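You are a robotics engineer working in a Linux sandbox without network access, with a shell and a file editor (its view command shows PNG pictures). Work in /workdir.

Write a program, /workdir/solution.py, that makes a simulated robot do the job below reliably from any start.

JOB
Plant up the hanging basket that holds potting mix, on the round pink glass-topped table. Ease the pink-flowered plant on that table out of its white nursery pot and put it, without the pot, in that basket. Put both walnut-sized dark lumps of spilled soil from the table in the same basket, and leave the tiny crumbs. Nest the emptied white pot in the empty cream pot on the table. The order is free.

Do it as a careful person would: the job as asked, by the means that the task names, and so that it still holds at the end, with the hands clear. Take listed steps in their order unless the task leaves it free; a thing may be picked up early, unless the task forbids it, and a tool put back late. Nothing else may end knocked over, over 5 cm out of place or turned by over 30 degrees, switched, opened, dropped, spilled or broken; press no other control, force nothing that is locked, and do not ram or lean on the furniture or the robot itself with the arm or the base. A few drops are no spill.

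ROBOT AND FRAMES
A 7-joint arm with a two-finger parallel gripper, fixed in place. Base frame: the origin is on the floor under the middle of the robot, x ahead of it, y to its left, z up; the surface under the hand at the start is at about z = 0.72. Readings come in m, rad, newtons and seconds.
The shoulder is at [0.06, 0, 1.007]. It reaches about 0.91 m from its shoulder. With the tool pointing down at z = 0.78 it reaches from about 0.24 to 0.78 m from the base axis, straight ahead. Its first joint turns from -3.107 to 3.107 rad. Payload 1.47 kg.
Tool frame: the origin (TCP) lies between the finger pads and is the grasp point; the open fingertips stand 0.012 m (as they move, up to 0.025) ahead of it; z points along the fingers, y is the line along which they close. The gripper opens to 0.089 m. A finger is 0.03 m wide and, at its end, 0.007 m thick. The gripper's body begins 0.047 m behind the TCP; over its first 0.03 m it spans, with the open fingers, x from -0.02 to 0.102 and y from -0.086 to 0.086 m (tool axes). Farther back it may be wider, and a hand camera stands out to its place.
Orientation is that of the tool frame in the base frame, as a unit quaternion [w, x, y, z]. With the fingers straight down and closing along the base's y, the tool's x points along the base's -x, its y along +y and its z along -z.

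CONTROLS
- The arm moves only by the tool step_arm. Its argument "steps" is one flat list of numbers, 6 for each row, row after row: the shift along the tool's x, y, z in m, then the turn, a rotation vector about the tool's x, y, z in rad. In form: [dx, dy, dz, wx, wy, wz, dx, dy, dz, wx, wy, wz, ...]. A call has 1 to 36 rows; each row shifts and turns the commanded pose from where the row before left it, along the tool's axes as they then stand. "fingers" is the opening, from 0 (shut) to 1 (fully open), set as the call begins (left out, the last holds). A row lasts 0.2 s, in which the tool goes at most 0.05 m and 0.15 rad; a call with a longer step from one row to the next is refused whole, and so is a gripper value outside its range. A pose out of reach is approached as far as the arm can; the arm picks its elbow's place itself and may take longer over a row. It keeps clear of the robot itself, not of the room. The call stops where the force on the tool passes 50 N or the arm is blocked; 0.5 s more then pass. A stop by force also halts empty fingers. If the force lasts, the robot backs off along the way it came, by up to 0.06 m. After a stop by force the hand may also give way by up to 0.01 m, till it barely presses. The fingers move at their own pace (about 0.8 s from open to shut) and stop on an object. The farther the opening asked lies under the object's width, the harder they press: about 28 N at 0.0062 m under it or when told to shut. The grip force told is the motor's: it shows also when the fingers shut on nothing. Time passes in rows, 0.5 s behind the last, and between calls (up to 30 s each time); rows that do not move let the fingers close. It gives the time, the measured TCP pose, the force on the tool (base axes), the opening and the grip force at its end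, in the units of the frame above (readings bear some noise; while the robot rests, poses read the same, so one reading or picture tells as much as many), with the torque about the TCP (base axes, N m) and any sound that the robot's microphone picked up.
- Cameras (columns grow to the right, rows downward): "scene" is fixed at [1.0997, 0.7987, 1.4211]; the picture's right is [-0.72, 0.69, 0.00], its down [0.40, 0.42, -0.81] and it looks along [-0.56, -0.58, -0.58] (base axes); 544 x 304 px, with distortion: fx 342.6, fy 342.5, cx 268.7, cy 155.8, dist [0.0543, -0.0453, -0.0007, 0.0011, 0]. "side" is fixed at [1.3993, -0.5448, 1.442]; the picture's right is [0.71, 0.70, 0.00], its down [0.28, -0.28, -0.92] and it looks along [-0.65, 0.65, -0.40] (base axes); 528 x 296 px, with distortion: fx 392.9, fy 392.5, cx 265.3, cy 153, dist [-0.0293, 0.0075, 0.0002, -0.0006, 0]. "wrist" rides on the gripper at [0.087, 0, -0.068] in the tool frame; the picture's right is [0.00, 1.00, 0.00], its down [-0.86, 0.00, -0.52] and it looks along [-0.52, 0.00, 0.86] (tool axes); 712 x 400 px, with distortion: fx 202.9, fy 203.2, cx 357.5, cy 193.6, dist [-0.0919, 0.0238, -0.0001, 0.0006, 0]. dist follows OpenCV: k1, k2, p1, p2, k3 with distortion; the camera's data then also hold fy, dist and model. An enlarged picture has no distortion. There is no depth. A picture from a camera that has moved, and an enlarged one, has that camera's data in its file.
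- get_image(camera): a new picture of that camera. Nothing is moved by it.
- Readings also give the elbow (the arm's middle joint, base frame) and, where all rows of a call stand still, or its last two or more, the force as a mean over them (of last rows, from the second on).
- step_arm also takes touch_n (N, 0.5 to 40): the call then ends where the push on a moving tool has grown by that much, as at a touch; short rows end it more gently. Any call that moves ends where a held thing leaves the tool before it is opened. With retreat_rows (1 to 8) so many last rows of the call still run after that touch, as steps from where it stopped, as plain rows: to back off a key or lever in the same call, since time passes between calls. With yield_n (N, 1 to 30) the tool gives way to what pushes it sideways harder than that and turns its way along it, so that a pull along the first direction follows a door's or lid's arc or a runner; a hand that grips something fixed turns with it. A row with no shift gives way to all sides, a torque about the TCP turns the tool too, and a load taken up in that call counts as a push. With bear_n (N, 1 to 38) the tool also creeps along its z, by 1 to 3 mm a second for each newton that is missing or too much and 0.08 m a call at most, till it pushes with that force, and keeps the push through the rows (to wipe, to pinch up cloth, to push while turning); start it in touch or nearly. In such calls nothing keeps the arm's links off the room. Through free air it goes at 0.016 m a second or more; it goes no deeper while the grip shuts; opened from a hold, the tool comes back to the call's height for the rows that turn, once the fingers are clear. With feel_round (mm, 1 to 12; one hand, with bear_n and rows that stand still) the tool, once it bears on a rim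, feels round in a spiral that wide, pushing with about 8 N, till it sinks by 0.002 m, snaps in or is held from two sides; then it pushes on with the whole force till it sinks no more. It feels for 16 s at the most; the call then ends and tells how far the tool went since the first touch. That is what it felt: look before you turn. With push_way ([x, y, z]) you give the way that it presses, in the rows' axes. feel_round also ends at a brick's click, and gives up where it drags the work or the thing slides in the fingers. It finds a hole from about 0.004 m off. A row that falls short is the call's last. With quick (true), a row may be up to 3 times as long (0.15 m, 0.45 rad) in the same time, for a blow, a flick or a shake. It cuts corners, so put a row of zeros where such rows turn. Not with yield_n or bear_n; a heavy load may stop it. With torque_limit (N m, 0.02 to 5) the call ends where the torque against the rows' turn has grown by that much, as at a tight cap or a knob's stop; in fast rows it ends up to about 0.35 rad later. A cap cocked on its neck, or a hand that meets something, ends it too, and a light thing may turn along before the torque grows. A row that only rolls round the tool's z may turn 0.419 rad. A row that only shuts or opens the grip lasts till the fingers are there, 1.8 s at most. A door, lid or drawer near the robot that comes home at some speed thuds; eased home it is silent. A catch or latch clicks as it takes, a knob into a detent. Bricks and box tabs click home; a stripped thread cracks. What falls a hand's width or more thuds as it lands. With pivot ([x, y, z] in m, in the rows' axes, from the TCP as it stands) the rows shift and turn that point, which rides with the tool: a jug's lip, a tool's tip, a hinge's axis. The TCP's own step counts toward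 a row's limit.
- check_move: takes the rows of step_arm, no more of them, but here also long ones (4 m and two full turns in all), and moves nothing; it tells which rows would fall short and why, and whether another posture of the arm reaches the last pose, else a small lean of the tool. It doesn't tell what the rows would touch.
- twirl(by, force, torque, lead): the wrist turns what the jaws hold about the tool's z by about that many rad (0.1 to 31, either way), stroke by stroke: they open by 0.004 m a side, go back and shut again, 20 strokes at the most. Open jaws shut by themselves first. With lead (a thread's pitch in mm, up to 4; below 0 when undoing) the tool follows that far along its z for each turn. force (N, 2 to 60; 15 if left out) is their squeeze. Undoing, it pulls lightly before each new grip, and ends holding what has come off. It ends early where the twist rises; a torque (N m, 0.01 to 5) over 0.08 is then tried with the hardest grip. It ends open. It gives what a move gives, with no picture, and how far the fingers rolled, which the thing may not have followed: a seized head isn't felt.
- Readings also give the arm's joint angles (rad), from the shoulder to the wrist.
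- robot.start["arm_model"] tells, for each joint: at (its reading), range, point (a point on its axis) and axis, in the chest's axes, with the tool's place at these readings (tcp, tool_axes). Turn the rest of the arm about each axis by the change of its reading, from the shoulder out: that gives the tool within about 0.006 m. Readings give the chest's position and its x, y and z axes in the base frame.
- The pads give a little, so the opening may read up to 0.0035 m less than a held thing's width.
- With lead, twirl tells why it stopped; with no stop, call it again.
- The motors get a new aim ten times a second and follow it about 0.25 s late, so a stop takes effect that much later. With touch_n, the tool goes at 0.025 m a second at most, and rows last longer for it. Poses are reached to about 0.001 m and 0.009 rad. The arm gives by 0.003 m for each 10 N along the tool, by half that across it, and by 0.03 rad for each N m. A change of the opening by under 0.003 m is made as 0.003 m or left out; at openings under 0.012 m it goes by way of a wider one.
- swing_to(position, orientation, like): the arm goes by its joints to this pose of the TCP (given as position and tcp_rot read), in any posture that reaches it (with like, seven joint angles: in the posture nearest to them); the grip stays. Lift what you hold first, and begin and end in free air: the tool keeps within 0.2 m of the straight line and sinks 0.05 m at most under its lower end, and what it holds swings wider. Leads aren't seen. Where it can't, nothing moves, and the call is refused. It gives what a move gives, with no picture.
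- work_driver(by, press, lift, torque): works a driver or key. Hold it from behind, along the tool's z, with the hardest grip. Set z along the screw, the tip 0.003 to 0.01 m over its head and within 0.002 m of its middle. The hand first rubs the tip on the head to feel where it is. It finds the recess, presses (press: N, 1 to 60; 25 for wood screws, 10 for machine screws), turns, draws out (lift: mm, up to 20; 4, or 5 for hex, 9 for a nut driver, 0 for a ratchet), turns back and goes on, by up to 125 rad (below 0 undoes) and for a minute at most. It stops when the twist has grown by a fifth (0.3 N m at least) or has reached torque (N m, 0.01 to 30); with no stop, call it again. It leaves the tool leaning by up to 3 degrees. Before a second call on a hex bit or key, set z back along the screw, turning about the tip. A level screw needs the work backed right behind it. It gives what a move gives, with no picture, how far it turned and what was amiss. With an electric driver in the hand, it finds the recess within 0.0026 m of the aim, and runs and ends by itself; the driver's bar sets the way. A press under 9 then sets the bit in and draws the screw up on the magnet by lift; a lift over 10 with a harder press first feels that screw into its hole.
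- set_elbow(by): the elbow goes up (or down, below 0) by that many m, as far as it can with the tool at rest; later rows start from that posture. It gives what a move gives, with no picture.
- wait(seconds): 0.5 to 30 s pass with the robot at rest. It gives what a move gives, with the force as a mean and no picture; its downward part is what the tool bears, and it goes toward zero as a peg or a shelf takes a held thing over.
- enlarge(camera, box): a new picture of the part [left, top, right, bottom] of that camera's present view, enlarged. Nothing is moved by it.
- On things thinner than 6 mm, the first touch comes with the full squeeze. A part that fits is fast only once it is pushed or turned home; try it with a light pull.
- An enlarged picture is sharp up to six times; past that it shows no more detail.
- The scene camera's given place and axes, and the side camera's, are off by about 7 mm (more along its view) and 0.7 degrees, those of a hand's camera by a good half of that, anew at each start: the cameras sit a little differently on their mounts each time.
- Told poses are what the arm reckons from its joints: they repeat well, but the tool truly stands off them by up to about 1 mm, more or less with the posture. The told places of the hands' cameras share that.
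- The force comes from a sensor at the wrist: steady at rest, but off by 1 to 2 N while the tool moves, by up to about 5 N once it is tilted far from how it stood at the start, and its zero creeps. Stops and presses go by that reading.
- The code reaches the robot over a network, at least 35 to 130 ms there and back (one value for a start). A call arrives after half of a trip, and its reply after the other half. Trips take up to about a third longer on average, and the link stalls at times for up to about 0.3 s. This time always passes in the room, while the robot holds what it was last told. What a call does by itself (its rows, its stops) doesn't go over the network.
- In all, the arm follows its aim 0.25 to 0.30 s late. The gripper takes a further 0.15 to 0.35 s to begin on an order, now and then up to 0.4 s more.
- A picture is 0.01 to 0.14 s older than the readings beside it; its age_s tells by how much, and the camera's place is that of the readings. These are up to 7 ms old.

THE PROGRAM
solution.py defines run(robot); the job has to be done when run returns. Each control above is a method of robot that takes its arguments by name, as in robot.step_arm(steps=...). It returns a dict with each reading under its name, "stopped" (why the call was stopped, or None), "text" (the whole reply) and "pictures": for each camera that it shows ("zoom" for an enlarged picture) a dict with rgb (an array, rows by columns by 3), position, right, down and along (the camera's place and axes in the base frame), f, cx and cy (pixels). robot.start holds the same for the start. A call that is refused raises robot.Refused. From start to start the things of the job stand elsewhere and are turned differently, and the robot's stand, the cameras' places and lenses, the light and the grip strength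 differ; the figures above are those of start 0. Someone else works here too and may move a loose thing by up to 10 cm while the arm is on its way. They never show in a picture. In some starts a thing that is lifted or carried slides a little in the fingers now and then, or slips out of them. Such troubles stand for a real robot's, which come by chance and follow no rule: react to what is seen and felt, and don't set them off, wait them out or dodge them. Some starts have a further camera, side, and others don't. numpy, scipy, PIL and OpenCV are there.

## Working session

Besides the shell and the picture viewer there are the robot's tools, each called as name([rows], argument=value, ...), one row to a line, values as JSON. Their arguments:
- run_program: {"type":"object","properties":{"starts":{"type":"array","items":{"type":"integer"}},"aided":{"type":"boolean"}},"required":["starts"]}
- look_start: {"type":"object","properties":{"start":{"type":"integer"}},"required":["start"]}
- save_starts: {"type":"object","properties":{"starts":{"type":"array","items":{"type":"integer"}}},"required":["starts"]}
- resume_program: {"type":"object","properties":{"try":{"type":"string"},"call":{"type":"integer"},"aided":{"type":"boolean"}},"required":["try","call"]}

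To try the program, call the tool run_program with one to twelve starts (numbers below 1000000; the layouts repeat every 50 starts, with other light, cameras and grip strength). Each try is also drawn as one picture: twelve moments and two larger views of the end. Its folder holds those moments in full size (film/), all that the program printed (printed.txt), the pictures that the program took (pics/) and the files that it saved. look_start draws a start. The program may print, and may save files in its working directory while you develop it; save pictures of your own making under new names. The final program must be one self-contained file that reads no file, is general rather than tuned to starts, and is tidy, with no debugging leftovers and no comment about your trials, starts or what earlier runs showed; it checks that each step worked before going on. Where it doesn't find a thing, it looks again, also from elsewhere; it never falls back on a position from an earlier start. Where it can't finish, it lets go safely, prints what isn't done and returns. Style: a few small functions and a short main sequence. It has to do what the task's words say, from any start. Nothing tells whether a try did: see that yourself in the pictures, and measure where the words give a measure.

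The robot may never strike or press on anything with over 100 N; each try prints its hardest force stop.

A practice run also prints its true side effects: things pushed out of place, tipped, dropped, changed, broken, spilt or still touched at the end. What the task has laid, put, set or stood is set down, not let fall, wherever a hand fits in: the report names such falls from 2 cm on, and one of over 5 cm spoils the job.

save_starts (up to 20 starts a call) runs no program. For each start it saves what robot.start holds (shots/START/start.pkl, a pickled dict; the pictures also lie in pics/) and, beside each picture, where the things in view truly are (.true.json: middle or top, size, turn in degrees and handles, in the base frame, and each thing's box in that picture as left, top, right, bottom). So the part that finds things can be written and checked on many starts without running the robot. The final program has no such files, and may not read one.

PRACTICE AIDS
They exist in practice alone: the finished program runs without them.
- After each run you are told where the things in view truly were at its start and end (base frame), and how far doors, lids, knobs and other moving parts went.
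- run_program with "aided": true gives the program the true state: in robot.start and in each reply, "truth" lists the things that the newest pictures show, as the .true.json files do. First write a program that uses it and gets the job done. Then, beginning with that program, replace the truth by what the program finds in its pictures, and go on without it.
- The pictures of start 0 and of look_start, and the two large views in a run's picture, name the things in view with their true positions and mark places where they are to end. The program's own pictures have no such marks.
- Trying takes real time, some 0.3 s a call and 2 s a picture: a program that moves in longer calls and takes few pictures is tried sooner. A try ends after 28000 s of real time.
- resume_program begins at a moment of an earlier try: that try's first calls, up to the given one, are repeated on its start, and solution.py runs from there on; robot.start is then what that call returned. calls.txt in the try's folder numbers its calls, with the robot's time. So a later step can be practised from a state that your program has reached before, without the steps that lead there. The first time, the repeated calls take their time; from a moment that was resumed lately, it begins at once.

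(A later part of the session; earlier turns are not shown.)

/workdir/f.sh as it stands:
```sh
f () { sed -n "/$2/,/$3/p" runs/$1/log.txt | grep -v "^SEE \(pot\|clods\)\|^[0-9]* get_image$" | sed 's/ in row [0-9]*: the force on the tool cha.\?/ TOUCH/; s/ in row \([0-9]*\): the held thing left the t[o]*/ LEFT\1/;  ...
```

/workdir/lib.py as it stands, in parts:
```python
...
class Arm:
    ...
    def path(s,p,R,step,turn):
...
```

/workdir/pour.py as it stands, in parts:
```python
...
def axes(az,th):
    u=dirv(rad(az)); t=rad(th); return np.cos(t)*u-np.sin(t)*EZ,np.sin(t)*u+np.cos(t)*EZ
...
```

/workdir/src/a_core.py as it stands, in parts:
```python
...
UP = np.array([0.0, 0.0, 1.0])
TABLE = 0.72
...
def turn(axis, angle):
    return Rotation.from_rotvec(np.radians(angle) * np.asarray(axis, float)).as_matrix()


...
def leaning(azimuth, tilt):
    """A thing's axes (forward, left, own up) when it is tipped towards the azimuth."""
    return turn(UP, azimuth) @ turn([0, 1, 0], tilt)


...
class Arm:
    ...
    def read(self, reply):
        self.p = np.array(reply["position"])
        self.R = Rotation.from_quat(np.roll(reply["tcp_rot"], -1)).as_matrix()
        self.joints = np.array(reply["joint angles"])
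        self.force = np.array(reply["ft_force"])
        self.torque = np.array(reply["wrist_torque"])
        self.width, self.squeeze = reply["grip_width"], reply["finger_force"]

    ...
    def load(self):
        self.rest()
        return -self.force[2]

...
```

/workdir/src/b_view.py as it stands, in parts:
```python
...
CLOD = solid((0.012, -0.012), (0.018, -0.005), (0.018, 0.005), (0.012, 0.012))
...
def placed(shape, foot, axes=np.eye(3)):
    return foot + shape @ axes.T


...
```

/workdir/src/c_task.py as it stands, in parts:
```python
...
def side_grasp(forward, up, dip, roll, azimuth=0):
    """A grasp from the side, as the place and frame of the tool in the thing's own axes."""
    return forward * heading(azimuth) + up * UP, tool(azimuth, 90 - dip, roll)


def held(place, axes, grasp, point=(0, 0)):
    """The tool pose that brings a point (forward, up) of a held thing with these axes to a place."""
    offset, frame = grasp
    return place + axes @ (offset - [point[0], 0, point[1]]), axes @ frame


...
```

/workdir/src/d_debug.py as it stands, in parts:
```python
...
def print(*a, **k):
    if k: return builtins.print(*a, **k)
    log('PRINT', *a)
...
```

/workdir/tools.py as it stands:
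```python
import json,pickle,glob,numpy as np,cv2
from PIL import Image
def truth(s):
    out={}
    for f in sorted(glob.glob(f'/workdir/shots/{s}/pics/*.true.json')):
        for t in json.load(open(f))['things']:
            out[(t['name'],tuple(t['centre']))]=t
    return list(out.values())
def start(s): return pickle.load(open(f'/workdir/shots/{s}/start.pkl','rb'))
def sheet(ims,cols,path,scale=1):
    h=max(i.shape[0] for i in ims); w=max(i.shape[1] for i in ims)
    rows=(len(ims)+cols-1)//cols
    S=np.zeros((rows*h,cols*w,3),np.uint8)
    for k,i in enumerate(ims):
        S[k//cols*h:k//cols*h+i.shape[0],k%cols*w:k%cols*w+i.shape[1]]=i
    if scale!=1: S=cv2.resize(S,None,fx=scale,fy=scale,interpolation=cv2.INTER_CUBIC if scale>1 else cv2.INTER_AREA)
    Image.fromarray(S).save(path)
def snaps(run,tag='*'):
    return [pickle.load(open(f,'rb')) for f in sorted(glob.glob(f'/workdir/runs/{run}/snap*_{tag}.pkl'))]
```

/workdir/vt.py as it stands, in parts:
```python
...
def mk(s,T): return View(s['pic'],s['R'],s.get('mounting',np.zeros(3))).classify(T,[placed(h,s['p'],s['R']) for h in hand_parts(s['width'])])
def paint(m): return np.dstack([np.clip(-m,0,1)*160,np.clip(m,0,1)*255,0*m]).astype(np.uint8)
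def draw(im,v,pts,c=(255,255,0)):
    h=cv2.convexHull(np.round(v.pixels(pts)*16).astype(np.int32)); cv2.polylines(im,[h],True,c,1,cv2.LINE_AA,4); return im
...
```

```bash
cd /workdir && cat > /tmp/g1.py <<'E'
import sys; sys.path.insert(0,'/workdir')
from vt import *
exec(open('/workdir/src/c_task.py').read())
foot=np.array([0,0,TABLE+0.035*np.sin(np.radians(69))]); axes=leaning(0,69)
def low(fw,up,dip,lean):
    p,R=held(foot,axes@turn(UP,lean),side_grasp(fw,up,dip,0))
    pts=np.array([(x,s*y,z) for x in(-.015,.015) for s in(1,-1) for y,z in((.0515,.012),(.056,-.02),(.078,-.045),(.086,-.06))])
    z=(p+pts@R.T)[:,2]-TABLE
    return round(p[2],4),round(z.min()*1000,1),pts[z.argmin()]
for a in [(-.005,.025,13,32),(-.005,.025,13,38),(-.004,.035,13,40),(-.004,.045,14,42),(-.004,.072,16,47),(-.01,.025,13,34),(-.01,.03,13,34),(-.008,.048,14,38),(-.008,.048,14,40),(-.005,.072,16,44),(-.004,.072,16,40)]: print(a,low(*a))
E
python3 /tmp/g1.py; for s in 61 62 63 64 65 66 67 68; do echo -n "$s: "; grep -h "SEE ball\|TOUCH\|force on the tool" runs/118_start$s/log.txt | grep -A3 "SEE ball" | cut -c1-75 | head -4| paste -sd'|'; done
```

```text
(-0.005, 0.025, 13, 32) (np.float64(0.7656), np.float64(7.3), array([ 0.015, -0.051,  0.012]))
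(-0.005, 0.025, 13, 38) (np.float64(0.7653), np.float64(3.4), array([ 0.015, -0.051,  0.012]))
(-0.004, 0.035, 13, 40) (np.float64(0.7681), np.float64(5.0), array([ 0.015, -0.051,  0.012]))
(-0.004, 0.045, 14, 42) (np.float64(0.7716), np.float64(7.6), array([ 0.015, -0.051,  0.012]))
(-0.004, 0.072, 16, 47) (np.float64(0.781), np.float64(14.8), array([ 0.015, -0.051,  0.012]))
(-0.01, 0.025, 13, 34) (np.float64(0.7694), np.float64(9.8), array([ 0.015, -0.051,  0.012]))
(-0.01, 0.03, 13, 34) (np.float64(0.7712), np.float64(11.6), array([ 0.015, -0.051,  0.012]))
(-0.008, 0.048, 14, 38) (np.float64(0.7758), np.float64(14.0), array([ 0.015, -0.051,  0.012]))
(-0.008, 0.048, 14, 40) (np.float64(0.7756), np.float64(12.7), array([ 0.015, -0.051,  0.012]))
(-0.005, 0.072, 16, 44) (np.float64(0.7818), np.float64(17.1), array([ 0.015, -0.051,  0.012]))
(-0.004, 0.072, 16, 40) (np.float64(0.7813), np.float64(18.8), array([ 0.015, -0.051,  0.012]))
61: SEE ball ok (1 -1 1) daz 1 tilt 69 branch 26/27 0.72|213 (650 562 900) F1,-0,-2 w81.2/15 j 0.5 0.4 1.1 in row 5: the force on th
62: SEE ball ok (0 -1 1) daz 0 tilt 69 branch 26/27 0.75|371 (732 561 913) F-1,0,-2 w82.8/15 j 0.7 -0.1 2.0 in row 3: the force on t
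63: SEE ball ok (2 -2 1) daz 1 tilt 69 branch 23/24 0.84|183 (409 126 769) F0,-1,-0 w88.8/0 j -0.1 0.1 1.8 in row 28: the force on t|SEE ball ok (2 -1 1) daz 0 tilt 69 branch 20/22 0.82 0.70|198 (411 128 770) F-0,-1,0 w88.8/0 j -0.1 0.1 1.8 in row 29: the force on t
64: SEE ball ok (1 -1 1) daz 0 tilt 69 branch 23/24 0.79|SEE ball ok (-0 -0 1) daz 1 tilt 69 branch 23/24 0.64|192 (392 207 768) F0,-1,-1 w88.8/0 j 0.1 0.2 1.9 in row 28: the force on th|SEE ball ok (-0 -0 1) daz 1 tilt 68 branch 24/25 0.82 0.71
65: SEE ball ok (2 -3 1) daz 1 tilt 69 branch 26/26 0.69|214 (730 561 910) F0,-1,-3 w82.7/19 j 0.6 0.2 1.5 in row 3: the force on th|253 (512 141 876) F0,-0,0 w6.2/25 j 0.3 0.0 1.6 in row 4: the force on the 
66: SEE ball ok (0 -2 1) daz 2 tilt 69 branch 24/25 0.80|SEE ball ok (-0 -2 1) daz 1 tilt 69 branch 24/25 0.67|211 (393 204 767) F0,0,-0 w88.8/0 j 0.1 0.2 1.9 in row 27: the force on the|SEE ball ok (-0 -2 1) daz 1 tilt 69 branch 24/25 0.81 0.69
67: SEE ball ok (2 -1 0) daz 1 tilt 68 branch 30/30 0.79|193 (699 525 904) F0,-1,-2 w84.0/16 j 0.5 0.4 0.9 in row 5: the force on th
68: SEE ball ok (1 -3 1) daz -1 tilt 69 branch 25/26 0.80|SEE ball ok (0 -2 1) daz 1 tilt 69 branch 26/26 0.66|211 (398 142 771) F-0,0,0 w88.8/0 j -0.1 0.2 1.8 in row 29: the force on th|SEE ball ok (1 -3 1) daz -1 tilt 69 branch 26/28 0.82 0.70
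```

```bash
cd /workdir && cat tl.py; python3 tl.py 112 113 114 115 116 117 118
```

```text
import glob,re,sys,numpy as np
for d in sorted(sum((glob.glob('runs/%s*'%a) for a in sys.argv[1:]),[])):
    try: L=open(d+'/log.txt').read().split('\n')
    except: continue
    ph='';pl=None;rows=[];B=None;f0=None
    for l in L:
        if l.startswith('PHASE'):
            if l[6:]=='leave_plant': rows=[(pl,F-f0,sh,tcp)]
            if l[6:]=='bed_in': f0=None
            ph=l[6:]
        m=re.search(r'pl\((\S+) (\S+) (\S+) t(\d+)',l)
        if m: pl=np.array(m.groups(),float)
        m=re.search(r'bk\((\S+) (\S+)',l)
        if m: B=np.array(m.groups(),float)
        m=re.match(r'\d+ \((\S+) (\S+) (\S+)\) F\S+,(\S+) ',l)
        if m:
            F=float(m.group(4)); tcp=float(m.group(3)); s=re.search(r'sh\[(-?\d+)',l); sh=s.group(1) if s else '-'
            if f0 is None: f0=F
            if ph=='leave_plant' and len(rows)<4: rows.append((pl,0,sh,tcp))
        if l.startswith('END') and rows:
            a=np.arctan2(B[1],B[0])+np.radians(28); u=np.array([np.cos(a),np.sin(a)]); v=np.array([-u[1],u[0]]); A=np.array(re.findall(r'-?\d\.\d*',l)[:2],float)
            print('%7s'%d[5:].replace('_start','/'),'F%2.0f tcp%.0f'%(rows[0][1],rows[0][3]),' | '.join('%3.0f,%3.0f,%3.0f t%2.0f %3s'%((p[:2]-B)@u,(p[:2]-B)@v,p[2],p[3],s) for p,_,s,_ in rows),'=> fwd %.0f left %.0f'%(np.degrees(np.arcsin(A@u)),np.degrees(np.arcsin(A@v))))
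 112/34 F 9 tcp862  95,  6,844 t10 -25 |  93,  6,850 t 8 -14 |  95,  6,849 t10   - |  86,  3,849 t 5   - => fwd -3 left 4
 112/38 F 6 tcp860 105,  3,843 t21 -31 | 105,  3,843 t21 -26 | 108,  4,844 t22 -26 | 109, -6,844 t26   - => fwd 26 left -4
 112/41 F 8 tcp862 108, 10,846 t15 -33 | 102,  9,849 t12 -15 | 102,  9,849 t12 -13 |  98,  7,848 t 7   - => fwd 7 left 3
 112/45 F 7 tcp862  99,  7,844 t15 -29 |  96,  5,849 t11 -14 |  97,  7,848 t10   - |  94,  7,848 t 9   - => fwd 7 left 5
 112/46 F 9 tcp859  98,  5,845 t11 -19 |  95,  4,848 t 8 -11 |  95,  4,848 t 8   - |  95,  4,848 t 8   - => fwd 2 left 5
 112/47 F11 tcp862 109,  4,849 t 9 -23 | 105,  4,854 t 6 -12 | 105,  4,854 t 6   - | 104,  2,854 t 3   - => fwd 3 left 2
 112/48 F 4 tcp861 109, 11,848 t17 -35 | 107, 11,851 t14 -29 | 107, 11,851 t15 -17 | 101,  6,850 t10   - => fwd 9 left 4
 112/49 F13 tcp860 115, 13,848 t12 -26 | 112, 12,853 t 8 -17 | 112, 12,853 t 8   - | 107, 10,852 t 4   - => fwd -44 left -19
 113/49 F 8 tcp860 107,  5,842 t21 -29 | 107,  4,845 t20 -22 | 110,  6,845 t22 -22 | 100,  1,845 t12   - => fwd 12 left -0
 113/50 F12 tcp860 107,  5,842 t17 -33 | 106,  5,848 t13 -17 | 106,  5,848 t13   - | 104,  3,847 t10   - => fwd 10 left 1
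 113/51 F 6 tcp861 103,  9,846 t24 -28 | 102,  9,849 t22 -20 | 105, 10,849 t24 -20 | 107, -7,846 t32   - => fwd 29 left -12
 113/52 F11 tcp857 111,  7,845 t15 -28 | 106,  7,850 t10 -15 | 106,  7,850 t10   - | 102,  6,850 t 6   - => fwd 3 left 4
 113/53 F 3 tcp862 105,  7,849 t29 -28 | 102,  7,849 t27 -21 | 105,  8,849 t31 -22 | 105, -6,845 t33   - => fwd 33 left -6
 113/54 F12 tcp863 113, 10,850 t 9 -24 | 112,  7,856 t 7 -11 | 112, 10,856 t 7   - | 106,  7,856 t 3   - => fwd -2 left 3
 113/55 F 9 tcp861 102,  3,842 t15 -32 | 101,  3,847 t12 -18 | 103,  3,847 t13 -14 |  99,  2,847 t10   - => fwd 8 left 6
 113/56 F 9 tcp866 106,  8,845 t16 -32 | 103,  8,850 t12 -15 | 106,  8,849 t14 -15 |  99,  7,849 t 8   - => fwd 6 left 4
 114/51 F 4 tcp861 109,  7,848 t20 -38 | 109,  7,848 t20 -28 | 113,  9,850 t24 -28 | 112, -5,847 t25   - => fwd 24 left -8
 114/53 F 5 tcp860  94,  5,840 t27 -38 |  92,  5,843 t24 -27 |  93,  5,844 t25 -24 |  99, -9,841 t37   - => fwd 36 left -6
 114/57 F 7 tcp866 115,  4,853 t19 -29 | 111,  3,857 t13 -11 | 114,  7,856 t16 -14 | 106, -2,853 t 7   - => fwd 5 left -0
 114/59 F 3 tcp862 104, 21,855 t13   - | 100, 20,853 t11   - | 103, 23,853 t13   - |  90, 14,852 t 9   - => fwd 2 left -9
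 114/60 F 6 tcp865 106,  3,845 t18 -33 | 103,  2,849 t14 -17 | 105,  3,849 t16 -14 | 100, -0,849 t12   - => fwd 13 left 1
 117/58 F 7 tcp862 103,  4,845 t18 -37 | 101,  3,851 t13 -17 | 104,  4,850 t14 -14 | 102,  2,849 t11   - => fwd 10 left 4
 118/61 F13 tcp861 114,  8,850 t14 -32 | 111,  6,857 t 9 -13 | 112,  9,857 t10   - |  96,  4,854 t 7   - => fwd -54 left -9
 118/62 F 6 tcp870 114,  4,850 t27 -33 | 110,  2,853 t26 -24 | 112,  4,853 t27 -22 |  96,  1,850 t11   - => fwd 10 left 5
 118/63 F14 tcp860 112,  5,844 t17 -32 | 112,  3,852 t15 -18 | 113,  5,851 t15 -14 | 106,  2,851 t 9   - => fwd 8 left 1
 118/65 F 9 tcp868 113,  7,851 t12 -30 | 115,  6,859 t 9 -15 | 114,  8,858 t10   - | 100,  6,856 t 6   - => fwd -4 left 4
 118/67 F 8 tcp861 105,  3,844 t17 -33 | 104,  1,849 t13 -16 | 106,  2,849 t16 -15 | 102, -2,849 t11   - => fwd 11 left 3
```

```bash
cd /workdir && . ./f.sh; f 118_start66 "PHASE grasp_clod" "PHASE grasp_potted" 75 150; ls runs/118_start66 | head -30
```

```text
PHASE grasp_clod
37 (535 285 1070) F0,0,-0 w88.8/0 
38 (535 287 1070) F0,-0,-0 w88.8/0 
39 (535 287 1070) F0,-0,0 w88.8/0 
SEE cl41 40x45 a14
way gap 16 grasp_clod
42 (474 60 1071) F0,0,-0 w88.8/0 
43 (474 60 1069) F0,-0,0 w62.2/0 
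44 (507 160 788) F0,0,0 w62.2/0 
45 (507 159 788) F-0,0,0 w62.2/0 
47 (521 201 748) F0,0,0 w62.2/0 
48 (521 201 748) F0,0,0 w44.0/0 
49 (521 202 749) F-0,0,1 w34.4/6 
SEE g32.1:34.4/6
PHASE carry_clod
way gap 13 carry_clod
way gap 17 carry_clod
50 (521 202 755) F-0,0,-0 w34.4/4  cl41(522 201 738 t1 y-127)
51 (558 511 882) F-0,0,-0 w34.4/4  cl41(573 509 873 t53 y-49)
52 (558 510 806) F0,-0,0 w34.4/4 TOUCHcl41(573 508 797 t53 y-49)
53 (558 510 806) F0,-0,-0 w34.4/5 
54 (558 510 805) F0,0,0 w34.4/5 TOUCH
55 (558 510 805) F0,-0,0 w34.4/4 
56 (558 510 803) F2,-0,2 w44.0/0  cl41(566 508 787 t40 y-29)
57 (556 511 920) F0,0,0 w44.4/0  cl41(566 507 786 t36 y-26)
58 (485 446 1070) F0,-0,0 w44.4/0 
59 (600 199 1070) F0,-0,0 w44.4/0 
60 (600 203 1070) F0,-0,0 w88.8/0 
61 (600 203 1070) F0,-0,-0 w88.8/0 
63 (443 452 1070) F0,-0,0 w88.8/0 
64 (444 451 1070) F-0,-0,0 w88.8/0 
65 (444 451 1070) F-0,0,-0 w88.8/0 
PHASE grasp_clod
67 (500 125 1070) F0,-0,0 w88.8/0 
68 (500 126 1070) F-0,-0,0 w88.8/0 
69 (500 126 1070) F-0,-0,0 w88.8/0 
SEE cl49 49x52 a-9
way gap 13 grasp_clod
72 (364 26 1070) F-0,-0,0 w88.8/0 
73 (364 25 1070) F0,0,0 w62.2/0 
74 (408 118 789) F0,0,0 w62.2/0  cl49(471 187 736 t0 y34)
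75 (407 119 789) F0,0,0 w62.2/0  cl49(483 195 736 t0 y36)
77 (407 119 789) F0,0,0 w54.8/0 
78 (364 25 1069) F0,-0,-1 w54.8/0 
PRINT gather_clod: the lump is no longer there
PHASE stand_clear
79 (600 200 1070) F0,-0,-0 w54.8/0 
80 (601 201 1070) F0,-0,-0 w88.8/0 
81 (601 201 1070) F0,-0,-0 w88.8/0 
83 (443 451 1070) F0,-0,0 w88.8/0 
84 (444 451 1070) F0,-0,-0 w88.8/0 
85 (444 451 1070) F0,-0,-0 w88.8/0 
PHASE grasp_clod
87 (557 193 1070) F0,-0,-0 w88.8/0 
88 (558 194 1070) F0,-0,0 w88.8/0 
89 (558 194 1070) F-0,-0,0 w88.8/0 
SEE cl49 49x53 a-12
way gap 17 grasp_clod
92 (547 86 1069) F-0,0,0 w88.8/0 
93 (548 86 1071) F0,-0,-0 w62.2/0 
94 (504 164 796) F0,0,-0 w62.2/0 
95 (504 165 796) F0,0,-0 w62.2/0 
97 (485 199 749) F0,0,-0 w62.2/0 
98 (485 199 749) F0,0,-0 w52.2/0 
99 (485 199 750) F0,-0,0 w43.3/13  cl49(486 197 736 t0 y36)
SEE g39.5:43.3/13
PHASE carry_clod
way gap 14 carry_clod
way gap 16 carry_clod
100 (512 195 780) F0,0,-0 w42.5/9  cl49(513 194 766 t0 y36)
101 (557 454 879) F-0,0,-1 w42.5/8  cl49(568 457 870 t40 y110)
102 (558 455 843) F0,0,0 w42.5/9 TOUCHcl49(568 458 833 t40 y110) cl41(567 507 783 t36 y-24)
103 (558 455 843) F0,0,0 w42.5/8 
104 (558 455 838) F0,0,0 w42.5/8 TOUCH cl49(569 457 829 t40 y110)
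105 (558 455 838) F0,0,0 w42.5/9 
calls.txt
film
film.png
log.txt
pics
printed.txt
snap01_see_table.pkl
snap02_see_table.pkl
snap03_see_mounting.pkl
snap04_see_mounting.pkl
snap05_see_mounting.pkl
snap06_see_table.pkl
snap07_see_table.pkl
snap08_see_clods.pkl
snap09_see_clods.pkl
snap10_measure_clod.pkl
snap11_grasp_clod.pkl
snap12_see_clods.pkl
snap13_see_clods.pkl
snap14_measure_clod.pkl
snap15_grasp_clod.pkl
snap16_see_clods.pkl
snap17_see_clods.pkl
snap18_measure_clod.pkl
snap19_grasp_clod.pkl
snap20_see_clods.pkl
snap21_see_clods.pkl
snap22_lambda.pkl
snap23_lambda.pkl
snap24_see_potted.pkl
```

```bash
cd /workdir && for f in $(grep -l "gather_clod: it slipped\|gather_clod: the fingers are empty" runs/1[01]*/log.txt runs/09*/log.txt 2>/dev/null); do echo "== $f"; grep -B5 -m1 "gather_clod: it slipped\|gather_clod: the fingers are empty" $f | sed 's/ j -\?[0-9.]* -\?[0-9.]* -\?[0-9.]*//' | cut -c1-170; grep -A14 -m1 "gather_clod: it slipped\|gather_clod: the fingers are empty" $f | grep -o "cl[0-9]*([^)]*)" | head -3 | paste -sd' '; grep -m1 "SEE table" $f | cut -c1-40; done
```

```text
== runs/102_start27/log.txt
PHASE carry_clod
way gap 18 carry_clod
way gap 16 carry_clod
81 (536 158 927) F1,1,0 w32.8/0 in row 26: the held thing left the t cl49(665 -56 664 t61 y-162) heard=thud
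82 (536 158 927) F0,0,0 w32.8/0  cl49(-437 -719 66 t88 y-150) heard=thud
PRINT gather_clod: it slipped out of the fingers
cl49(-1219 -1220 12 t119 y-110)
SEE table ok T(548 340) B(-1 -3) ahead 5
== runs/118_start62/log.txt
way gap 13 carry_clod
way gap 9 carry_clod
80 (501 105 755) F-0,1,0 w37.6/8  cl49(503 106 742 t0 y-152)
81 (600 168 925) F0,0,1 w33.2/0 in row 12: the held thing left the t cl49(179 -192 74 t39 y78) heard=thud
82 (599 169 925) F-0,1,0 w33.2/0  cl49(1245 -293 33 t96 y-116) heard=thud, thud
PRINT gather_clod: it slipped out of the fingers
cl49(1286 -215 13 t147 y6)
SEE table ok T(580 304) B(-4 -3) ahead 5
== runs/090_start16/log.txt
SEE g32.5:36.1/6
PHASE carry_clod
32 (521 202 756) F-0,0,-0 w36.1/7  cl41(522 200 738 t0 y-127)
33 (522 202 786) F-0,0,-0 w32.8/0 in row 5: the held thing left the to cl41(545 205 737 t77 y-123)
34 (522 202 786) F-0,0,-0 w32.8/0 
PRINT gather_clod: it slipped out of the fingers

SEE table ok T(540 336) B(2 4) ahead 55
== runs/090_start19/log.txt
SEE g34.4:37.6/12
PHASE carry_clod
64 (520 79 756) F-0,0,-0 w37.6/12  cl49(518 83 741 t1 y-104)
65 (520 78 786) F-0,0,1 w34.8/0 in row 5: the held thing left the to cl49(538 76 744 t48 y-97)
66 (520 78 786) F-0,0,1 w34.8/0 
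PRINT gather_clod: it slipped out of the fingers
cl49(515 76 736 t0 y-106)
SEE table ok T(544 264) B(2 -1) ahead 56
== runs/091_start15/log.txt
PHASE carry_clod
way gap 14 carry_clod
way gap 10 carry_clod
82 (444 44 814) F0,-0,-0 w32.8/0 in row 7: the held thing left the to cl49(455 61 736 t0 y-104)
83 (444 44 814) F0,-0,0 w32.8/0 
PRINT gather_clod: it slipped out of the fingers

SEE table ok T(576 304) B(1 2) ahead 55
```

```bash
cd /workdir && cat runs/118_start66/printed.txt | head; python3 - <<'E'
from tools import *
for s in snaps('118_start66'):
    c=[(t['size'],t['centre'],{k:v for k,v in t.items() if k not in('name','size','centre','box','yaw','tilt','foot_top_z')}) for t in s['truth'] if 'clod' in t['name']]
    if c: print(s['tag'],c)
E
```

```text
see_table [([0.049, 0.04, 0.032], [0.424, 0.157, 0.736], {}), ([0.041, 0.039, 0.025], [0.522, 0.2, 0.732], {})]
see_table [([0.049, 0.04, 0.032], [0.424, 0.157, 0.736], {}), ([0.041, 0.039, 0.025], [0.522, 0.2, 0.732], {})]
see_mounting [([0.049, 0.04, 0.032], [0.424, 0.157, 0.736], {}), ([0.041, 0.039, 0.025], [0.522, 0.2, 0.732], {})]
see_mounting [([0.049, 0.04, 0.032], [0.424, 0.157, 0.736], {}), ([0.041, 0.039, 0.025], [0.522, 0.2, 0.732], {})]
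see_mounting [([0.049, 0.04, 0.032], [0.424, 0.157, 0.736], {}), ([0.041, 0.039, 0.025], [0.522, 0.2, 0.732], {})]
see_table [([0.049, 0.04, 0.032], [0.424, 0.157, 0.736], {}), ([0.041, 0.039, 0.025], [0.522, 0.2, 0.732], {})]
see_table [([0.049, 0.04, 0.032], [0.424, 0.157, 0.736], {}), ([0.041, 0.039, 0.025], [0.522, 0.2, 0.732], {})]
see_clods [([0.049, 0.04, 0.032], [0.424, 0.157, 0.736], {}), ([0.041, 0.039, 0.025], [0.522, 0.2, 0.732], {})]
see_clods [([0.049, 0.04, 0.032], [0.424, 0.157, 0.736], {}), ([0.041, 0.039, 0.025], [0.522, 0.2, 0.732], {})]
measure_clod [([0.049, 0.04, 0.032], [0.424, 0.157, 0.736], {}), ([0.041, 0.039, 0.025], [0.522, 0.2, 0.732], {})]
grasp_clod [([0.049, 0.04, 0.032], [0.424, 0.157, 0.736], {}), ([0.041, 0.039, 0.025], [0.522, 0.2, 0.732], {})]
see_clods [([0.049, 0.04, 0.032], [0.424, 0.157, 0.736], {}), ([0.041, 0.039, 0.025], [0.567, 0.507, 0.786], {})]
see_clods [([0.049, 0.04, 0.032], [0.424, 0.157, 0.736], {}), ([0.041, 0.039, 0.025], [0.567, 0.507, 0.785], {})]
measure_clod [([0.049, 0.04, 0.032], [0.424, 0.157, 0.736], {}), ([0.041, 0.039, 0.025], [0.567, 0.507, 0.785], {})]
grasp_clod [([0.049, 0.04, 0.032], [0.483, 0.195, 0.736], {}), ([0.041, 0.039, 0.025], [0.567, 0.507, 0.785], {})]
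see_clods [([0.049, 0.04, 0.032], [0.483, 0.195, 0.736], {}), ([0.041, 0.039, 0.025], [0.567, 0.507, 0.784], {})]
see_clods [([0.049, 0.04, 0.032], [0.483, 0.195, 0.736], {}), ([0.041, 0.039, 0.025], [0.567, 0.507, 0.784], {})]
measure_clod [([0.049, 0.04, 0.032], [0.483, 0.195, 0.736], {}), ([0.041, 0.039, 0.025], [0.567, 0.507, 0.784], {})]
grasp_clod [([0.049, 0.04, 0.032], [0.483, 0.195, 0.736], {}), ([0.041, 0.039, 0.025], [0.567, 0.507, 0.784], {})]
see_clods [([0.049, 0.04, 0.032], [0.584, 0.477, 0.819], {}), ([0.041, 0.039, 0.025], [0.567, 0.507, 0.783], {})]
see_clods [([0.049, 0.04, 0.032], [0.584, 0.477, 0.819], {}), ([0.041, 0.039, 0.025], [0.567, 0.507, 0.783], {})]
lambda [([0.049, 0.04, 0.032], [0.584, 0.477, 0.819], {}), ([0.041, 0.039, 0.025], [0.567, 0.507, 0.784], {})]
lambda [([0.049, 0.04, 0.032], [0.584, 0.477, 0.819], {}), ([0.041, 0.039, 0.025], [0.568, 0.507, 0.784], {})]
see_potted [([0.049, 0.04, 0.032], [0.584, 0.477, 0.819], {}), ([0.041, 0.039, 0.025], [0.568, 0.507, 0.784], {})]
see_potted [([0.049, 0.04, 0.032], [0.584, 0.477, 0.819], {}), ([0.041, 0.039, 0.025], [0.568, 0.507, 0.784], {})]
see_again [([0.049, 0.04, 0.032], [0.584, 0.477, 0.819], {}), ([0.041, 0.039, 0.025], [0.568, 0.507, 0.784], {})]
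see_again [([0.049, 0.04, 0.032], [0.584, 0.477, 0.819], {}), ([0.041, 0.039, 0.025], [0.568, 0.507, 0.783], {})]
see_pots [([0.049, 0.04, 0.032], [0.581, 0.488, 0.816], {}), ([0.041, 0.039, 0.025], [0.568, 0.507, 0.783], {})]
see_pots [([0.049, 0.04, 0.032], [0.581, 0.488, 0.816], {}), ([0.041, 0.039, 0.025], [0.568, 0.507, 0.783], {})]
pinch_pot [([0.049, 0.04, 0.032], [0.581, 0.488, 0.816], {}), ([0.041, 0.039, 0.025], [0.568, 0.507, 0.783], {})]
see_ball [([0.049, 0.04, 0.032], [0.582, 0.487, 0.816], {}), ([0.041, 0.039, 0.025], [0.568, 0.507, 0.783], {})]
see_ball [([0.049, 0.04, 0.032], [0.582, 0.486, 0.816], {}), ([0.041, 0.039, 0.025], [0.567, 0.507, 0.783], {})]
see_ball [([0.049, 0.04, 0.032], [0.583, 0.486, 0.816], {}), ([0.041, 0.039, 0.025], [0.567, 0.507, 0.783], {})]
see_ball [([0.049, 0.04, 0.032], [0.583, 0.485, 0.816], {}), ([0.041, 0.039, 0.025], [0.567, 0.507, 0.783], {})]
grasp_ball [([0.049, 0.04, 0.032], [0.582, 0.486, 0.816], {}), ([0.041, 0.039, 0.025], [0.567, 0.507, 0.783], {})]
see_ball [([0.049, 0.04, 0.032], [0.583, 0.485, 0.815], {}), ([0.041, 0.039, 0.025], [0.567, 0.507, 0.784], {})]
see_ball [([0.049, 0.04, 0.032], [0.584, 0.485, 0.815], {}), ([0.041, 0.039, 0.025], [0.567, 0.507, 0.784], {})]
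grasp_ball [([0.049, 0.04, 0.032], [0.584, 0.485, 0.815], {}), ([0.041, 0.039, 0.025], [0.567, 0.507, 0.784], {})]
see_ball [([0.049, 0.04, 0.032], [0.584, 0.485, 0.814], {}), ([0.041, 0.039, 0.025], [0.567, 0.508, 0.784], {})]
see_ball [([0.049, 0.04, 0.032], [0.584, 0.486, 0.814], {}), ([0.041, 0.039, 0.025], [0.566, 0.508, 0.784], {})]
grasp_ball [([0.049, 0.04, 0.032], [0.584, 0.486, 0.814], {}), ([0.041, 0.039, 0.025], [0.566, 0.508, 0.784], {})]
see_ball [([0.049, 0.04, 0.032], [0.584, 0.486, 0.814], {}), ([0.041, 0.039, 0.025], [0.566, 0.508, 0.784], {})]
see_ball [([0.049, 0.04, 0.032], [0.583, 0.486, 0.814], {}), ([0.041, 0.039, 0.025], [0.566, 0.508, 0.784], {})]
grasp_ball [([0.049, 0.04, 0.032], [0.583, 0.486, 0.813], {}), ([0.041, 0.039, 0.025], [0.566, 0.508, 0.784], {})]
see_ball [([0.049, 0.04, 0.032], [0.583, 0.486, 0.813], {}), ([0.041, 0.039, 0.025], [0.566, 0.508, 0.784], {})]
see_ball [([0.049, 0.04, 0.032], [0.583, 0.486, 0.812], {}), ([0.041, 0.039, 0.025], [0.566, 0.508, 0.784], {})]
grasp_ball [([0.049, 0.04, 0.032], [0.582, 0.485, 0.81], {}), ([0.041, 0.039, 0.025], [0.565, 0.508, 0.784], {})]
```

```bash
cd /workdir && for d in $(ls -dv runs/10[2-9]* runs/11*); do echo -n "${d#runs/}: "; sed -n '/PHASE grasp_clod/,/PHASE grasp_potted/p' $d/log.txt | grep "^SEE \(cl[0-9]\|g[0-9]\)" | sed 's/^SEE //' | paste -sd' '; done | grep cl4 | cut -c1-170
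```

```text
102_start23: cl41 39x46 a-22 g30.8:34.4/12 cl49 47x54 a-3 cl49 46x54 a-3 cl49 47x54 a-2 cl49 47x54 a-4 cl49 46x54 a-2 cl49 46x54 a-3 cl49 47x54 a-5 cl49 46x54 a-2 cl49 47
102_start24: cl41 42x46 a5 g33.2:38.4/11 cl49 nanx35 a2
102_start25: cl41 41x45 a9 g32.2:36.8/11 cl49 47x52 a-3 g33.5:36.4/11
102_start26: cl49 47x53 a7 g33.4:38.3/10 cl41 41x46 a10 g32.3:36.0/6
102_start27: cl41 41x45 a5 cl41 41x45 a11 g32.1:35.3/7 cl49 47x53 a-2 g33.4:36.7/9
102_start28: cl49 46x51 a-9 g33.3:37.4/12 cl41 40x45 a1 g33.0:37.1/12
102_start29: cl49 47x52 a-1 g33.5:37.5/12 cl41 42x46 a8 cl41 42x46 a10 cl41 41x46 a12 cl41 42x46 a7 g32.3:35.3/5
102_start30: cl49 47x53 a1 g33.4:37.2/11 cl41 41x45 a8 g32.1:36.4/10
103_start2: cl49 46x53 a-5 g33.3:37.6/15 cl41 41x46 a7 g32.2:36.4/16
103_start31: cl41 41x46 a11 g32.2:34.9/5 cl49 47x52 a-0 g33.5:38.2/9
103_start32: cl41 41x45 a15 g32.1:35.5/10 cl49 46x53 a0 g33.3:36.7/12
103_start33: cl49 47x53 a0 g40.8:45.5/11 cl41 40x44 a4 g32.1:36.8/10
103_start34: cl49 46x52 a-1 g33.3:37.7/10 cl41 41x45 a7 g32.1:36.8/10
103_start35: cl41 41x45 a9 cl41 41x45 a14 g32.2:36.7/9 cl49 48x54 a-6 g33.6:37.6/9
103_start36: cl41 41x46 a11 g32.3:35.5/7 cl49 46x54 a4 g33.3:36.4/8
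103_start37: cl49 46x54 a6 g33.2:37.7/11 cl41 41x46 a10 g32.3:36.4/8 cl41 21x52 a52 t37
104_start37: cl49 45x54 a6 g33.1:37.7/11 cl41 41x46 a10 g32.2:36.4/10
104_start38: cl41 42x45 a4 g32.4:36.5/9 cl49 48x54 a-3 cl49 47x53 a-1 g33.6:36.8/8
104_start39: cl49 47x53 a-4 g33.5:36.7/12 cl41 41x45 a11 g33.1:35.9/10
104_start40: cl49 47x53 a-5 g33.6:37.2/10 cl41 41x45 a9 g32.2:35.3/8
104_start41: cl49 47x53 a-1 g33.5:38.2/11 cl41 41x45 a9 g33.1:38.2/12
104_start42: cl49 48x53 a-2 g33.6:37.6/9 cl41 41x45 a11 g32.2:36.0/9
104_start43: cl41 41x45 a0 g32.1:35.7/10 cl49 47x53 a-1 g33.4:36.3/10
104_start44: cl41 40x44 a9 g32.9:38.4/10 cl49 47x53 a-2 g39.9:46.0/13
112_start34: cl49 46x53 a-5 g33.3:36.8/10 cl41 40x45 a12 g32.1:36.8/11
112_start38: cl41 42x45 a1 g32.4:36.0/9 cl49 48x54 a-3 g33.7:36.8/8
112_start41: cl49 47x53 a-0 g33.6:38.2/10 cl41 41x45 a9 g33.1:38.2/11
112_start45: cl49 47x54 a-2 g33.5:38.4/9 cl41 41x46 a12 cl41 42x46 a12 g32.4:35.6/7
112_start46: cl49 46x52 a0 g33.3:37.9/12 cl41 40x44 a4 g32.0:36.5/10
112_start47: cl49 46x53 a0 g33.4:37.7/9 cl41 40x46 a16 g31.3:35.1/8
112_start48: cl49 47x53 a-5 g33.5:36.7/11 cl41 42x45 a5 g32.4:36.0/9
112_start49: cl41 42x46 a13 g32.5:36.9/9 cl49 47x55 a-4 g33.5:35.9/7
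113_start49: cl41 42x46 a8 g32.4:36.9/10 cl49 47x55 a-4 g33.5:37.6/11
113_start50: cl41 41x45 a10 g33.1:38.0/14 cl49 47x53 a-11 g33.5:38.0/12
113_start51: cl49 45x53 a2 g33.1:37.2/11 cl41 41x44 a7 g32.2:36.4/12
113_start52: cl49 46x53 a-2 g33.2:37.5/14 cl41 40x45 a12 g32.0:35.9/15
113_start53: cl41 41x44 a9 g32.2:36.4/10 cl49 47x53 a0 g33.5:37.6/12
113_start54: cl49 47x53 a0 g33.4:37.6/10 cl41 41x46 a12 g32.1:36.3/9
113_start55: cl49 46x52 a0 g33.4:38.0/11 cl41 41x44 a-2 g32.2:34.4/4
113_start56: cl41 40x45 a12 g32.1:35.6/10 cl49 45x54 a-3 g40.8:44.0/11
114_start51: cl49 46x53 a2 g33.2:37.9/12 cl41 41x44 a7 g32.2:36.0/10
114_start53: cl41 41x44 a8 g32.2:36.4/9 cl49 47x53 a-1 g33.4:37.6/12
114_start57: cl41 41x45 a4 g32.2:36.8/9 cl49 47x54 a-1 g40.8:44.9/9
114_start58: cl41 40x44 a7 g32.0:36.4/12 cl49 46x51 a1 g33.2:37.6/15
114_start59: cl49 47x54 a-2 g33.6:38.4/11 cl41 41x45 a6 g33.1:37.6/10
114_start60: cl41 41x46 a7 g32.3:36.0/10 cl49 47x55 a5 g33.5:37.4/10
118_start61: cl49 47x52 a-6 cl49 46x53 a-5 g33.4:37.9/12 cl41 40x44 a11 g32.8:38.4/12
118_start62: cl41 41x45 a5 g32.2:36.4/11 cl49 46x53 a-5 g33.3:37.6/9 cl41 27x40 a-21 t34 cl41 28x32 a24 t35 cl41 20x33 a-8 t35 cl41 25x40 a-13 t46 cl41 32x45 a-22 t45 cl4
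118_start63: cl41 41x46 a5 g32.2:36.4/9 cl49 49x53 a2 g34.0:38.1/9
118_start64: cl41 40x45 a5 g31.7:32.4/1 g27.2:30.4/9 cl49 47x53 a2 g39.9:43.6/9
118_start65: cl41 41x46 a10 g32.1:36.7/9 cl49 47x52 a-4 g33.6:38.2/10
118_start66: cl41 40x45 a14 g32.1:34.4/6 cl49 49x52 a-9 cl49 49x53 a-12 g39.5:43.3/13
118_start67: cl41 41x46 a6 g32.2:36.4/10 cl49 46x53 a3 g33.3:37.7/12
118_start68: cl41 40x45 a11 cl41 41x45 a11 g32.1:36.0/9 cl49 46x51 a-9 g33.3:35.6/8
```

```bash
cd /workdir && mkdir -p src_ctx14 && cp src/a_core.py src/b_view.py src/c_task.py src/d_debug.py src_ctx14/ && sed -n '48,58p;97,101p' runs/118_start66/calls.txt | cut -c1-120; printf 'def run(robot):\n    robot.wait(seconds=0.5)\n' > solution.py
```

```text
48 63.7 s step_arm
49 65.5 s step_arm
50 66.6 s step_arm
51 74.0 s step_arm
52 78.8 s step_arm
53 80.4 s wait
54 81.5 s step_arm
55 83.0 s wait
56 85.0 s step_arm
57 86.3 s step_arm
58 88.1 s step_arm
97 146.4 s step_arm
98 147.6 s step_arm
99 148.8 s step_arm
100 150.9 s step_arm
101 155.8 s step_arm
```

resume_program(try="118_start66", call=58)

```text
start 66: the program ran to its end; ended at 89 s after 1 calls; force stops 0; side effects: none; picture: runs/119_start66/film.png
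truly, at the start (base frame, m): pink calibrachoa plant middle [0.378, 0.264, 0.776], turned -45.0 degrees; planted hanging basket middle [0.643, 0.485, 0.798], turned -35.0 degrees; soil clod middle [0.424, 0.157, 0.736], turned 39.0 degrees; soil clod middle [0.522, 0.2, 0.732], turned -127.0 degrees; pink calibrachoa nursery pot middle [0.378, 0.264, 0.781], turned -165.0 degrees; spare nursery pot middle [0.672, 0.163, 0.781], turned -45.0 degrees; pink calibrachoa shoots middle [0.376, 0.327, 0.901], turned to 0.2 degrees (shut 0.0, open -50.0); pink calibrachoa shoots middle [0.307, 0.273, 0.874], turned to 0.2 degrees (shut 0.0, open -50.0); pink calibrachoa shoots middle [0.383, 0.202, 0.896], turned to 0.1 degrees (shut 0.0, open -50.0); pink calibrachoa shoots middle [0.438, 0.26, 0.904], turned to 0.1 degrees (shut 0.0, open -50.0); plant label middle [0.382, 0.48, 0.89], turned 51.0 degrees; plant food jar lid middle [0.36, 0.499, 0.88], turned -39.0 degrees; plant food jar middle [0.36, 0.499, 0.803], turned -39.0 degrees; soil crumb middle [0.305, 0.274, 0.725], turned -45.0 degrees; basket hanger cord middle [0.462, 0.498, 0.723]
truly, at the end (base frame, m): pink calibrachoa plant middle [0.378, 0.264, 0.776], turned -45.0 degrees; planted hanging basket middle [0.643, 0.485, 0.798], turned -35.0 degrees; soil clod middle [0.424, 0.157, 0.736], turned 39.0 degrees; soil clod middle [0.566, 0.507, 0.786], turned -26.0 degrees; pink calibrachoa nursery pot middle [0.378, 0.264, 0.781], turned -165.0 degrees; spare nursery pot middle [0.672, 0.163, 0.781], turned -45.0 degrees; plant label middle [0.382, 0.48, 0.89], turned 51.0 degrees; plant food jar lid middle [0.36, 0.499, 0.88], turned -39.0 degrees; pink calibrachoa shoots middle [0.376, 0.327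, 0.901], turned to 0.2 degrees (shut 0.0, open -50.0); pink calibrachoa shoots middle [0.438, 0.26, 0.904], turned to 0.1 degrees (shut 0.0, open -50.0); plant food jar middle [0.36, 0.499, 0.803], turned -39.0 degrees; pink calibrachoa shoots middle [0.383, 0.202, 0.896], turned to 0.1 degrees (shut 0.0, open -50.0); pink calibrachoa shoots middle [0.307, 0.273, 0.874], turned to 0.2 degrees (shut 0.0, open -50.0); basket hanger cord middle [0.462, 0.498, 0.723]; soil crumb middle [0.305, 0.274, 0.725], turned -45.0 degrees
truly, parts that move: pink calibrachoa shoots turns from 0 (shut) to -50 (open) degrees: 0.2 at the start, 0.2 to 0.2 on the way, 0.2 at the end; pink calibrachoa shoots turns from 0 (shut) to -50 (open) degrees: 0.2 at the start, 0.2 to 0.2 on the way, 0.2 at the end; pink calibrachoa shoots turns from 0 (shut) to -50 (open) degrees: 0.1 at the start, 0.1 to 0.1 on the way, 0.1 at the end; pink calibrachoa shoots turns from 0 (shut) to -50 (open) degrees: 0.1 at the start, 0.1 to 0.1 on the way, 0.1 at the end
```

resume_program(try="118_start66", call=100)

```text
start 66: the program ran to its end; ended at 152 s after 1 calls; force stops 0; side effects: soil clod broken; soil clod is still touched; picture: runs/120_start66/film.png
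truly, at the start (base frame, m): pink calibrachoa plant middle [0.378, 0.264, 0.776], turned -45.0 degrees; planted hanging basket middle [0.643, 0.485, 0.798], turned -35.0 degrees; soil clod middle [0.424, 0.157, 0.736], turned 39.0 degrees; soil clod middle [0.522, 0.2, 0.732], turned -127.0 degrees; pink calibrachoa nursery pot middle [0.378, 0.264, 0.781], turned -165.0 degrees; spare nursery pot middle [0.672, 0.163, 0.781], turned -45.0 degrees; pink calibrachoa shoots middle [0.376, 0.327, 0.901], turned to 0.2 degrees (shut 0.0, open -50.0); pink calibrachoa shoots middle [0.307, 0.273, 0.874], turned to 0.2 degrees (shut 0.0, open -50.0); pink calibrachoa shoots middle [0.383, 0.202, 0.896], turned to 0.1 degrees (shut 0.0, open -50.0); pink calibrachoa shoots middle [0.438, 0.26, 0.904], turned to 0.1 degrees (shut 0.0, open -50.0); plant label middle [0.382, 0.48, 0.89], turned 51.0 degrees; plant food jar lid middle [0.36, 0.499, 0.88], turned -39.0 degrees; plant food jar middle [0.36, 0.499, 0.803], turned -39.0 degrees; soil crumb middle [0.305, 0.274, 0.725], turned -45.0 degrees; basket hanger cord middle [0.462, 0.498, 0.723]
truly, at the end (base frame, m): pink calibrachoa plant middle [0.378, 0.264, 0.776], turned -45.0 degrees; planted hanging basket middle [0.643, 0.485, 0.798], turned -35.0 degrees; soil clod middle [0.513, 0.194, 0.766], turned 36.0 degrees; soil clod middle [0.567, 0.507, 0.784], turned -24.0 degrees; pink calibrachoa nursery pot middle [0.378, 0.264, 0.781], turned -165.0 degrees; spare nursery pot middle [0.672, 0.163, 0.781], turned -45.0 degrees; pink calibrachoa shoots middle [0.438, 0.26, 0.904], turned to 0.1 degrees (shut 0.0, open -50.0); pink calibrachoa shoots middle [0.383, 0.202, 0.896], turned to 0.1 degrees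 (shut 0.0, open -50.0); pink calibrachoa shoots middle [0.376, 0.327, 0.901], turned to 0.2 degrees (shut 0.0, open -50.0); soil crumb middle [0.305, 0.274, 0.725], turned -45.0 degrees; pink calibrachoa shoots middle [0.307, 0.273, 0.874], turned to 0.2 degrees (shut 0.0, open -50.0); basket hanger cord middle [0.462, 0.498, 0.723]; plant food jar middle [0.36, 0.499, 0.803], turned -39.0 degrees; plant label middle [0.382, 0.48, 0.89], turned 51.0 degrees; plant food jar lid middle [0.36, 0.499, 0.88], turned -39.0 degrees
truly, parts that move: pink calibrachoa shoots turns from 0 (shut) to -50 (open) degrees: 0.2 at the start, 0.2 to 0.2 on the way, 0.2 at the end; pink calibrachoa shoots turns from 0 (shut) to -50 (open) degrees: 0.2 at the start, 0.2 to 0.2 on the way, 0.2 at the end; pink calibrachoa shoots turns from 0 (shut) to -50 (open) degrees: 0.1 at the start, 0.1 to 0.1 on the way, 0.1 at the end; pink calibrachoa shoots turns from 0 (shut) to -50 (open) degrees: 0.1 at the start, 0.1 to 0.1 on the way, 0.1 at the end
```

```bash
cd /workdir && . ./f.sh; sed -n '/^99 /,/^109 /p' runs/118_start66/log.txt | cut -c1-150
```

```text
99 (485 199 750) F0,-0,0 w43.3/13 j 0.1 0.1 0.7  cl49(486 197 736 t0 y36)
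SEE g39.5:43.3/13
PHASE carry_clod
way gap 14 carry_clod
way gap 16 carry_clod
100 (512 195 780) F0,0,-0 w42.5/9 j 0.1 0.1 0.7  cl49(513 194 766 t0 y36)
101 (557 454 879) F-0,0,-1 w42.5/8 j 0.6 0.2 0.5  cl49(568 457 870 t40 y110)
102 (558 455 843) F0,0,0 w42.5/9 j 0.6 0.2 0.6 in row 11: the force on the tool cha cl49(568 458 833 t40 y110) cl41(567 507 783 t36 y-24)
103 (558 455 843) F0,0,0 w42.5/8 j 0.6 0.2 0.6 
104 (558 455 838) F0,0,0 w42.5/8 j 0.6 0.2 0.6 in row 3: the force on the tool chan cl49(569 457 829 t40 y110)
105 (558 455 838) F0,0,0 w42.5/9 j 0.6 0.2 0.6 
106 (558 455 838) F0,0,0 w52.5/0 j 0.6 0.2 0.6  cl49(568 462 826 t45 y107)
107 (557 455 918) F-0,-0,-1 w52.5/0 j 0.6 0.2 0.5  cl49(571 465 825 t40 y103)
108 (512 417 1071) F0,-0,-0 w52.5/0 j 0.6 0.2 0.5  cl49(580 472 821 t16 y106)
109 (600 201 1070) F0,-0,0 w52.5/0 j 0.4 -0.0 1.5  cl49(584 477 820 t14 y120)
```

```bash
cd /workdir && grep -n "SEE cl\|PRINT\|stopped\|N \|force on" runs/118_start62/log.txt | sed -n 1,60p | cut -c1-140; ls runs/118_start62 | grep "snap\|zoom" | paste -sd' ' | cut -c1-1500
```

```text
38:SEE clods ok (-2 0) (-1 1)
43:SEE cl41 41x45 a5
58:52 (593 480 846) F0,1,-0 w36.4/11 j 0.7 0.1 1.3 in row 11: the force on the tool cha cl41(595 481 831 t8 y140)
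60:54 (593 480 820) F0,0,0 w36.4/11 j 0.7 0.1 1.3 in row 9: the force on the tool chan cl41(596 481 805 t8 y140)
73:SEE clods ok (-2 -0)
78:SEE cl49 46x53 a-5
94:PRINT gather_clod: it slipped out of the fingers
105:SEE clods NO 
111:SEE clods NO 
117:SEE clods ok (-251 -100)
122:SEE cl41 27x40 a-21 t34
126:107 (325 425 902) F-1,-0,3 w62.0/0 j 1.1 0.1 -0.9 in row 8: the force on the tool pass cl41(600 487 792 t35 y138) stops so far=1, the ha
127:PRINT gather_clod: stopped in row 8: the force on the tool passed its limit at 50 N (the readings are from after the stop); the commande
139:SEE clods NO 
145:SEE clods ok (-246 -90)
150:PRINT gather_clod: the lump is no longer there
160:SEE clods NO 
166:SEE clods NO 
172:SEE clods ok (-255 -98)
177:SEE cl41 28x32 a24 t35
185:PRINT gather_clod: the lump is no longer there
195:SEE clods NO 
201:SEE clods ok (-246 -91)
206:SEE cl41 20x33 a-8 t35
210:174 (362 427 866) F0,0,5 w67.2/2 j 0.8 0.2 -1.1 in row 9: the force on the tool pass lab(410 430 890 t90 y45) jar(394 456 803 t0 y-44) s
211:PRINT gather_clod: stopped in row 9: the force on the tool passed its limit at 72 N (the readings are from after the stop); the commande
213:175 (362 428 869) F0,0,8 w80.0/0 j 0.8 0.2 -1.1 in row 1: the force on the tool chan lab(417 438 890 t90 y46) jar(400 463 803 t0 y-43) s
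225:SEE clods NO 
231:SEE clods ok (-255 -94)
236:SEE cl41 25x40 a-13 t46
244:PRINT gather_clod: the lump is no longer there
254:SEE clods NO 
260:SEE clods ok (-256 -94)
265:SEE cl41 32x45 a-22 t45
273:PRINT gather_clod: the lump is no longer there
283:SEE clods NO 
289:SEE clods ok (-256 -95)
294:SEE cl41 27x38 a-11 t45
302:PRINT gather_clod: the lump is no longer there
312:SEE clods NO 
318:SEE clods ok (-255 -94) (-233 -46)
323:SEE cl41 33x42 a-46 t45
331:PRINT gather_clod: the lump is no longer there
380:320 (571 51 758) F-2,1,0 w84.0/15 j -0.3 -0.0 -2.6 in row 8: the force on the tool chan pot(570 65 784 t0 y166) stops so far=2, the hard
407:345 (656 113 875) F-0,0,0 w6.8/23 j 0.2 0.0 1.5 in row 13: the force on the tool cha pot(705 126 818 t0 y170) cr(705 125 781 t0 y-45) st
437:371 (732 561 913) F-1,0,-2 w82.8/15 j 0.7 -0.1 2.0 in row 3: the force on the tool chan stops so far=2, the hardest at 72 N
459:PRINT not done: both lumps of soil in the basket
snap01_see_table.pkl snap02_see_table.pkl snap03_see_mounting.pkl snap04_see_mounting.pkl snap05_see_mounting.pkl snap06_see_table.pkl snap07_see_table.pkl snap08_see_clods.pkl snap09_see_clods.pkl snap10_measure_clod.pkl snap11_grasp_clod.pkl snap12_see_clods.pkl snap13_see_clods.pkl snap14_measure_clod.pkl snap15_grasp_clod.pkl snap16_see_clods.pkl snap17_see_clods.pkl snap18_see_clods.pkl snap19_see_clods.pkl snap20_measure_clod.pkl snap21_see_clods.pkl snap22_see_clods.pkl snap23_see_clods.pkl snap24_measure_clod.pkl snap25_see_clods.pkl snap26_see_clods.pkl snap27_see_clods.pkl snap28_see_clods.pkl snap29_measure_clod.pkl snap30_grasp_clod.pkl snap31_see_clods.pkl snap32_see_clods.pkl snap33_see_clods.pkl snap34_measure_clod.pkl snap35_see_clods.pkl snap36_see_clods.pkl snap37_see_clods.pkl snap38_measure_clod.pkl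 snap39_grasp_clod.pkl snap40_see_clods.pkl snap41_see_clods.pkl snap42_see_clods.pkl snap43_measure_clod.pkl snap44_grasp_clod.pkl snap45_see_clods.pkl snap46_see_clods.pkl snap47_see_clods.pkl snap48_measure_clod.pkl snap49_grasp_clod.pkl snap50_see_clods.pkl snap51_see_clods.pkl snap52_see_clods.pkl snap53_measure_clod.pkl snap54_grasp_clod.pkl snap55_lambda.pkl snap56_lambda.pkl snap57_see_potted.pkl snap58_see_potted.pkl snap59_see_again.pkl snap60_see_again.pkl snap61_see_pots.pkl snap62_see_pots.pkl snap63_pinch_pot.pkl snap64_see_ball.pkl snap65_see_ball.pkl snap66_grasp_ball.pkl snap67_carry_plant.pkl snap68_carry_plant.pkl snap69_see_planted.pkl snap70
```

```bash
cd /workdir && cat > /tmp/v1.py <<'E'
import sys; sys.path.insert(0,'/workdir')
from vt import *
ims=[]
for n in ('snap18_see_clods','snap19_see_clods','snap20_measure_clod'):
    s=pickle.load(open('runs/118_start62/%s.pkl'%n,'rb')); v=mk(s,s['table'])
    im=s['pic']['rgb'].copy(); draw(im,v,placed(CLOD,np.array([0.349,0.387,0.735])))
    ims+= [im[:,100:620],paint(v.maps['clod'])[:,100:620]]
sheet(ims,2,'/tmp/a.png')
E
python3 /tmp/v1.py
```

```text
(no output)
```

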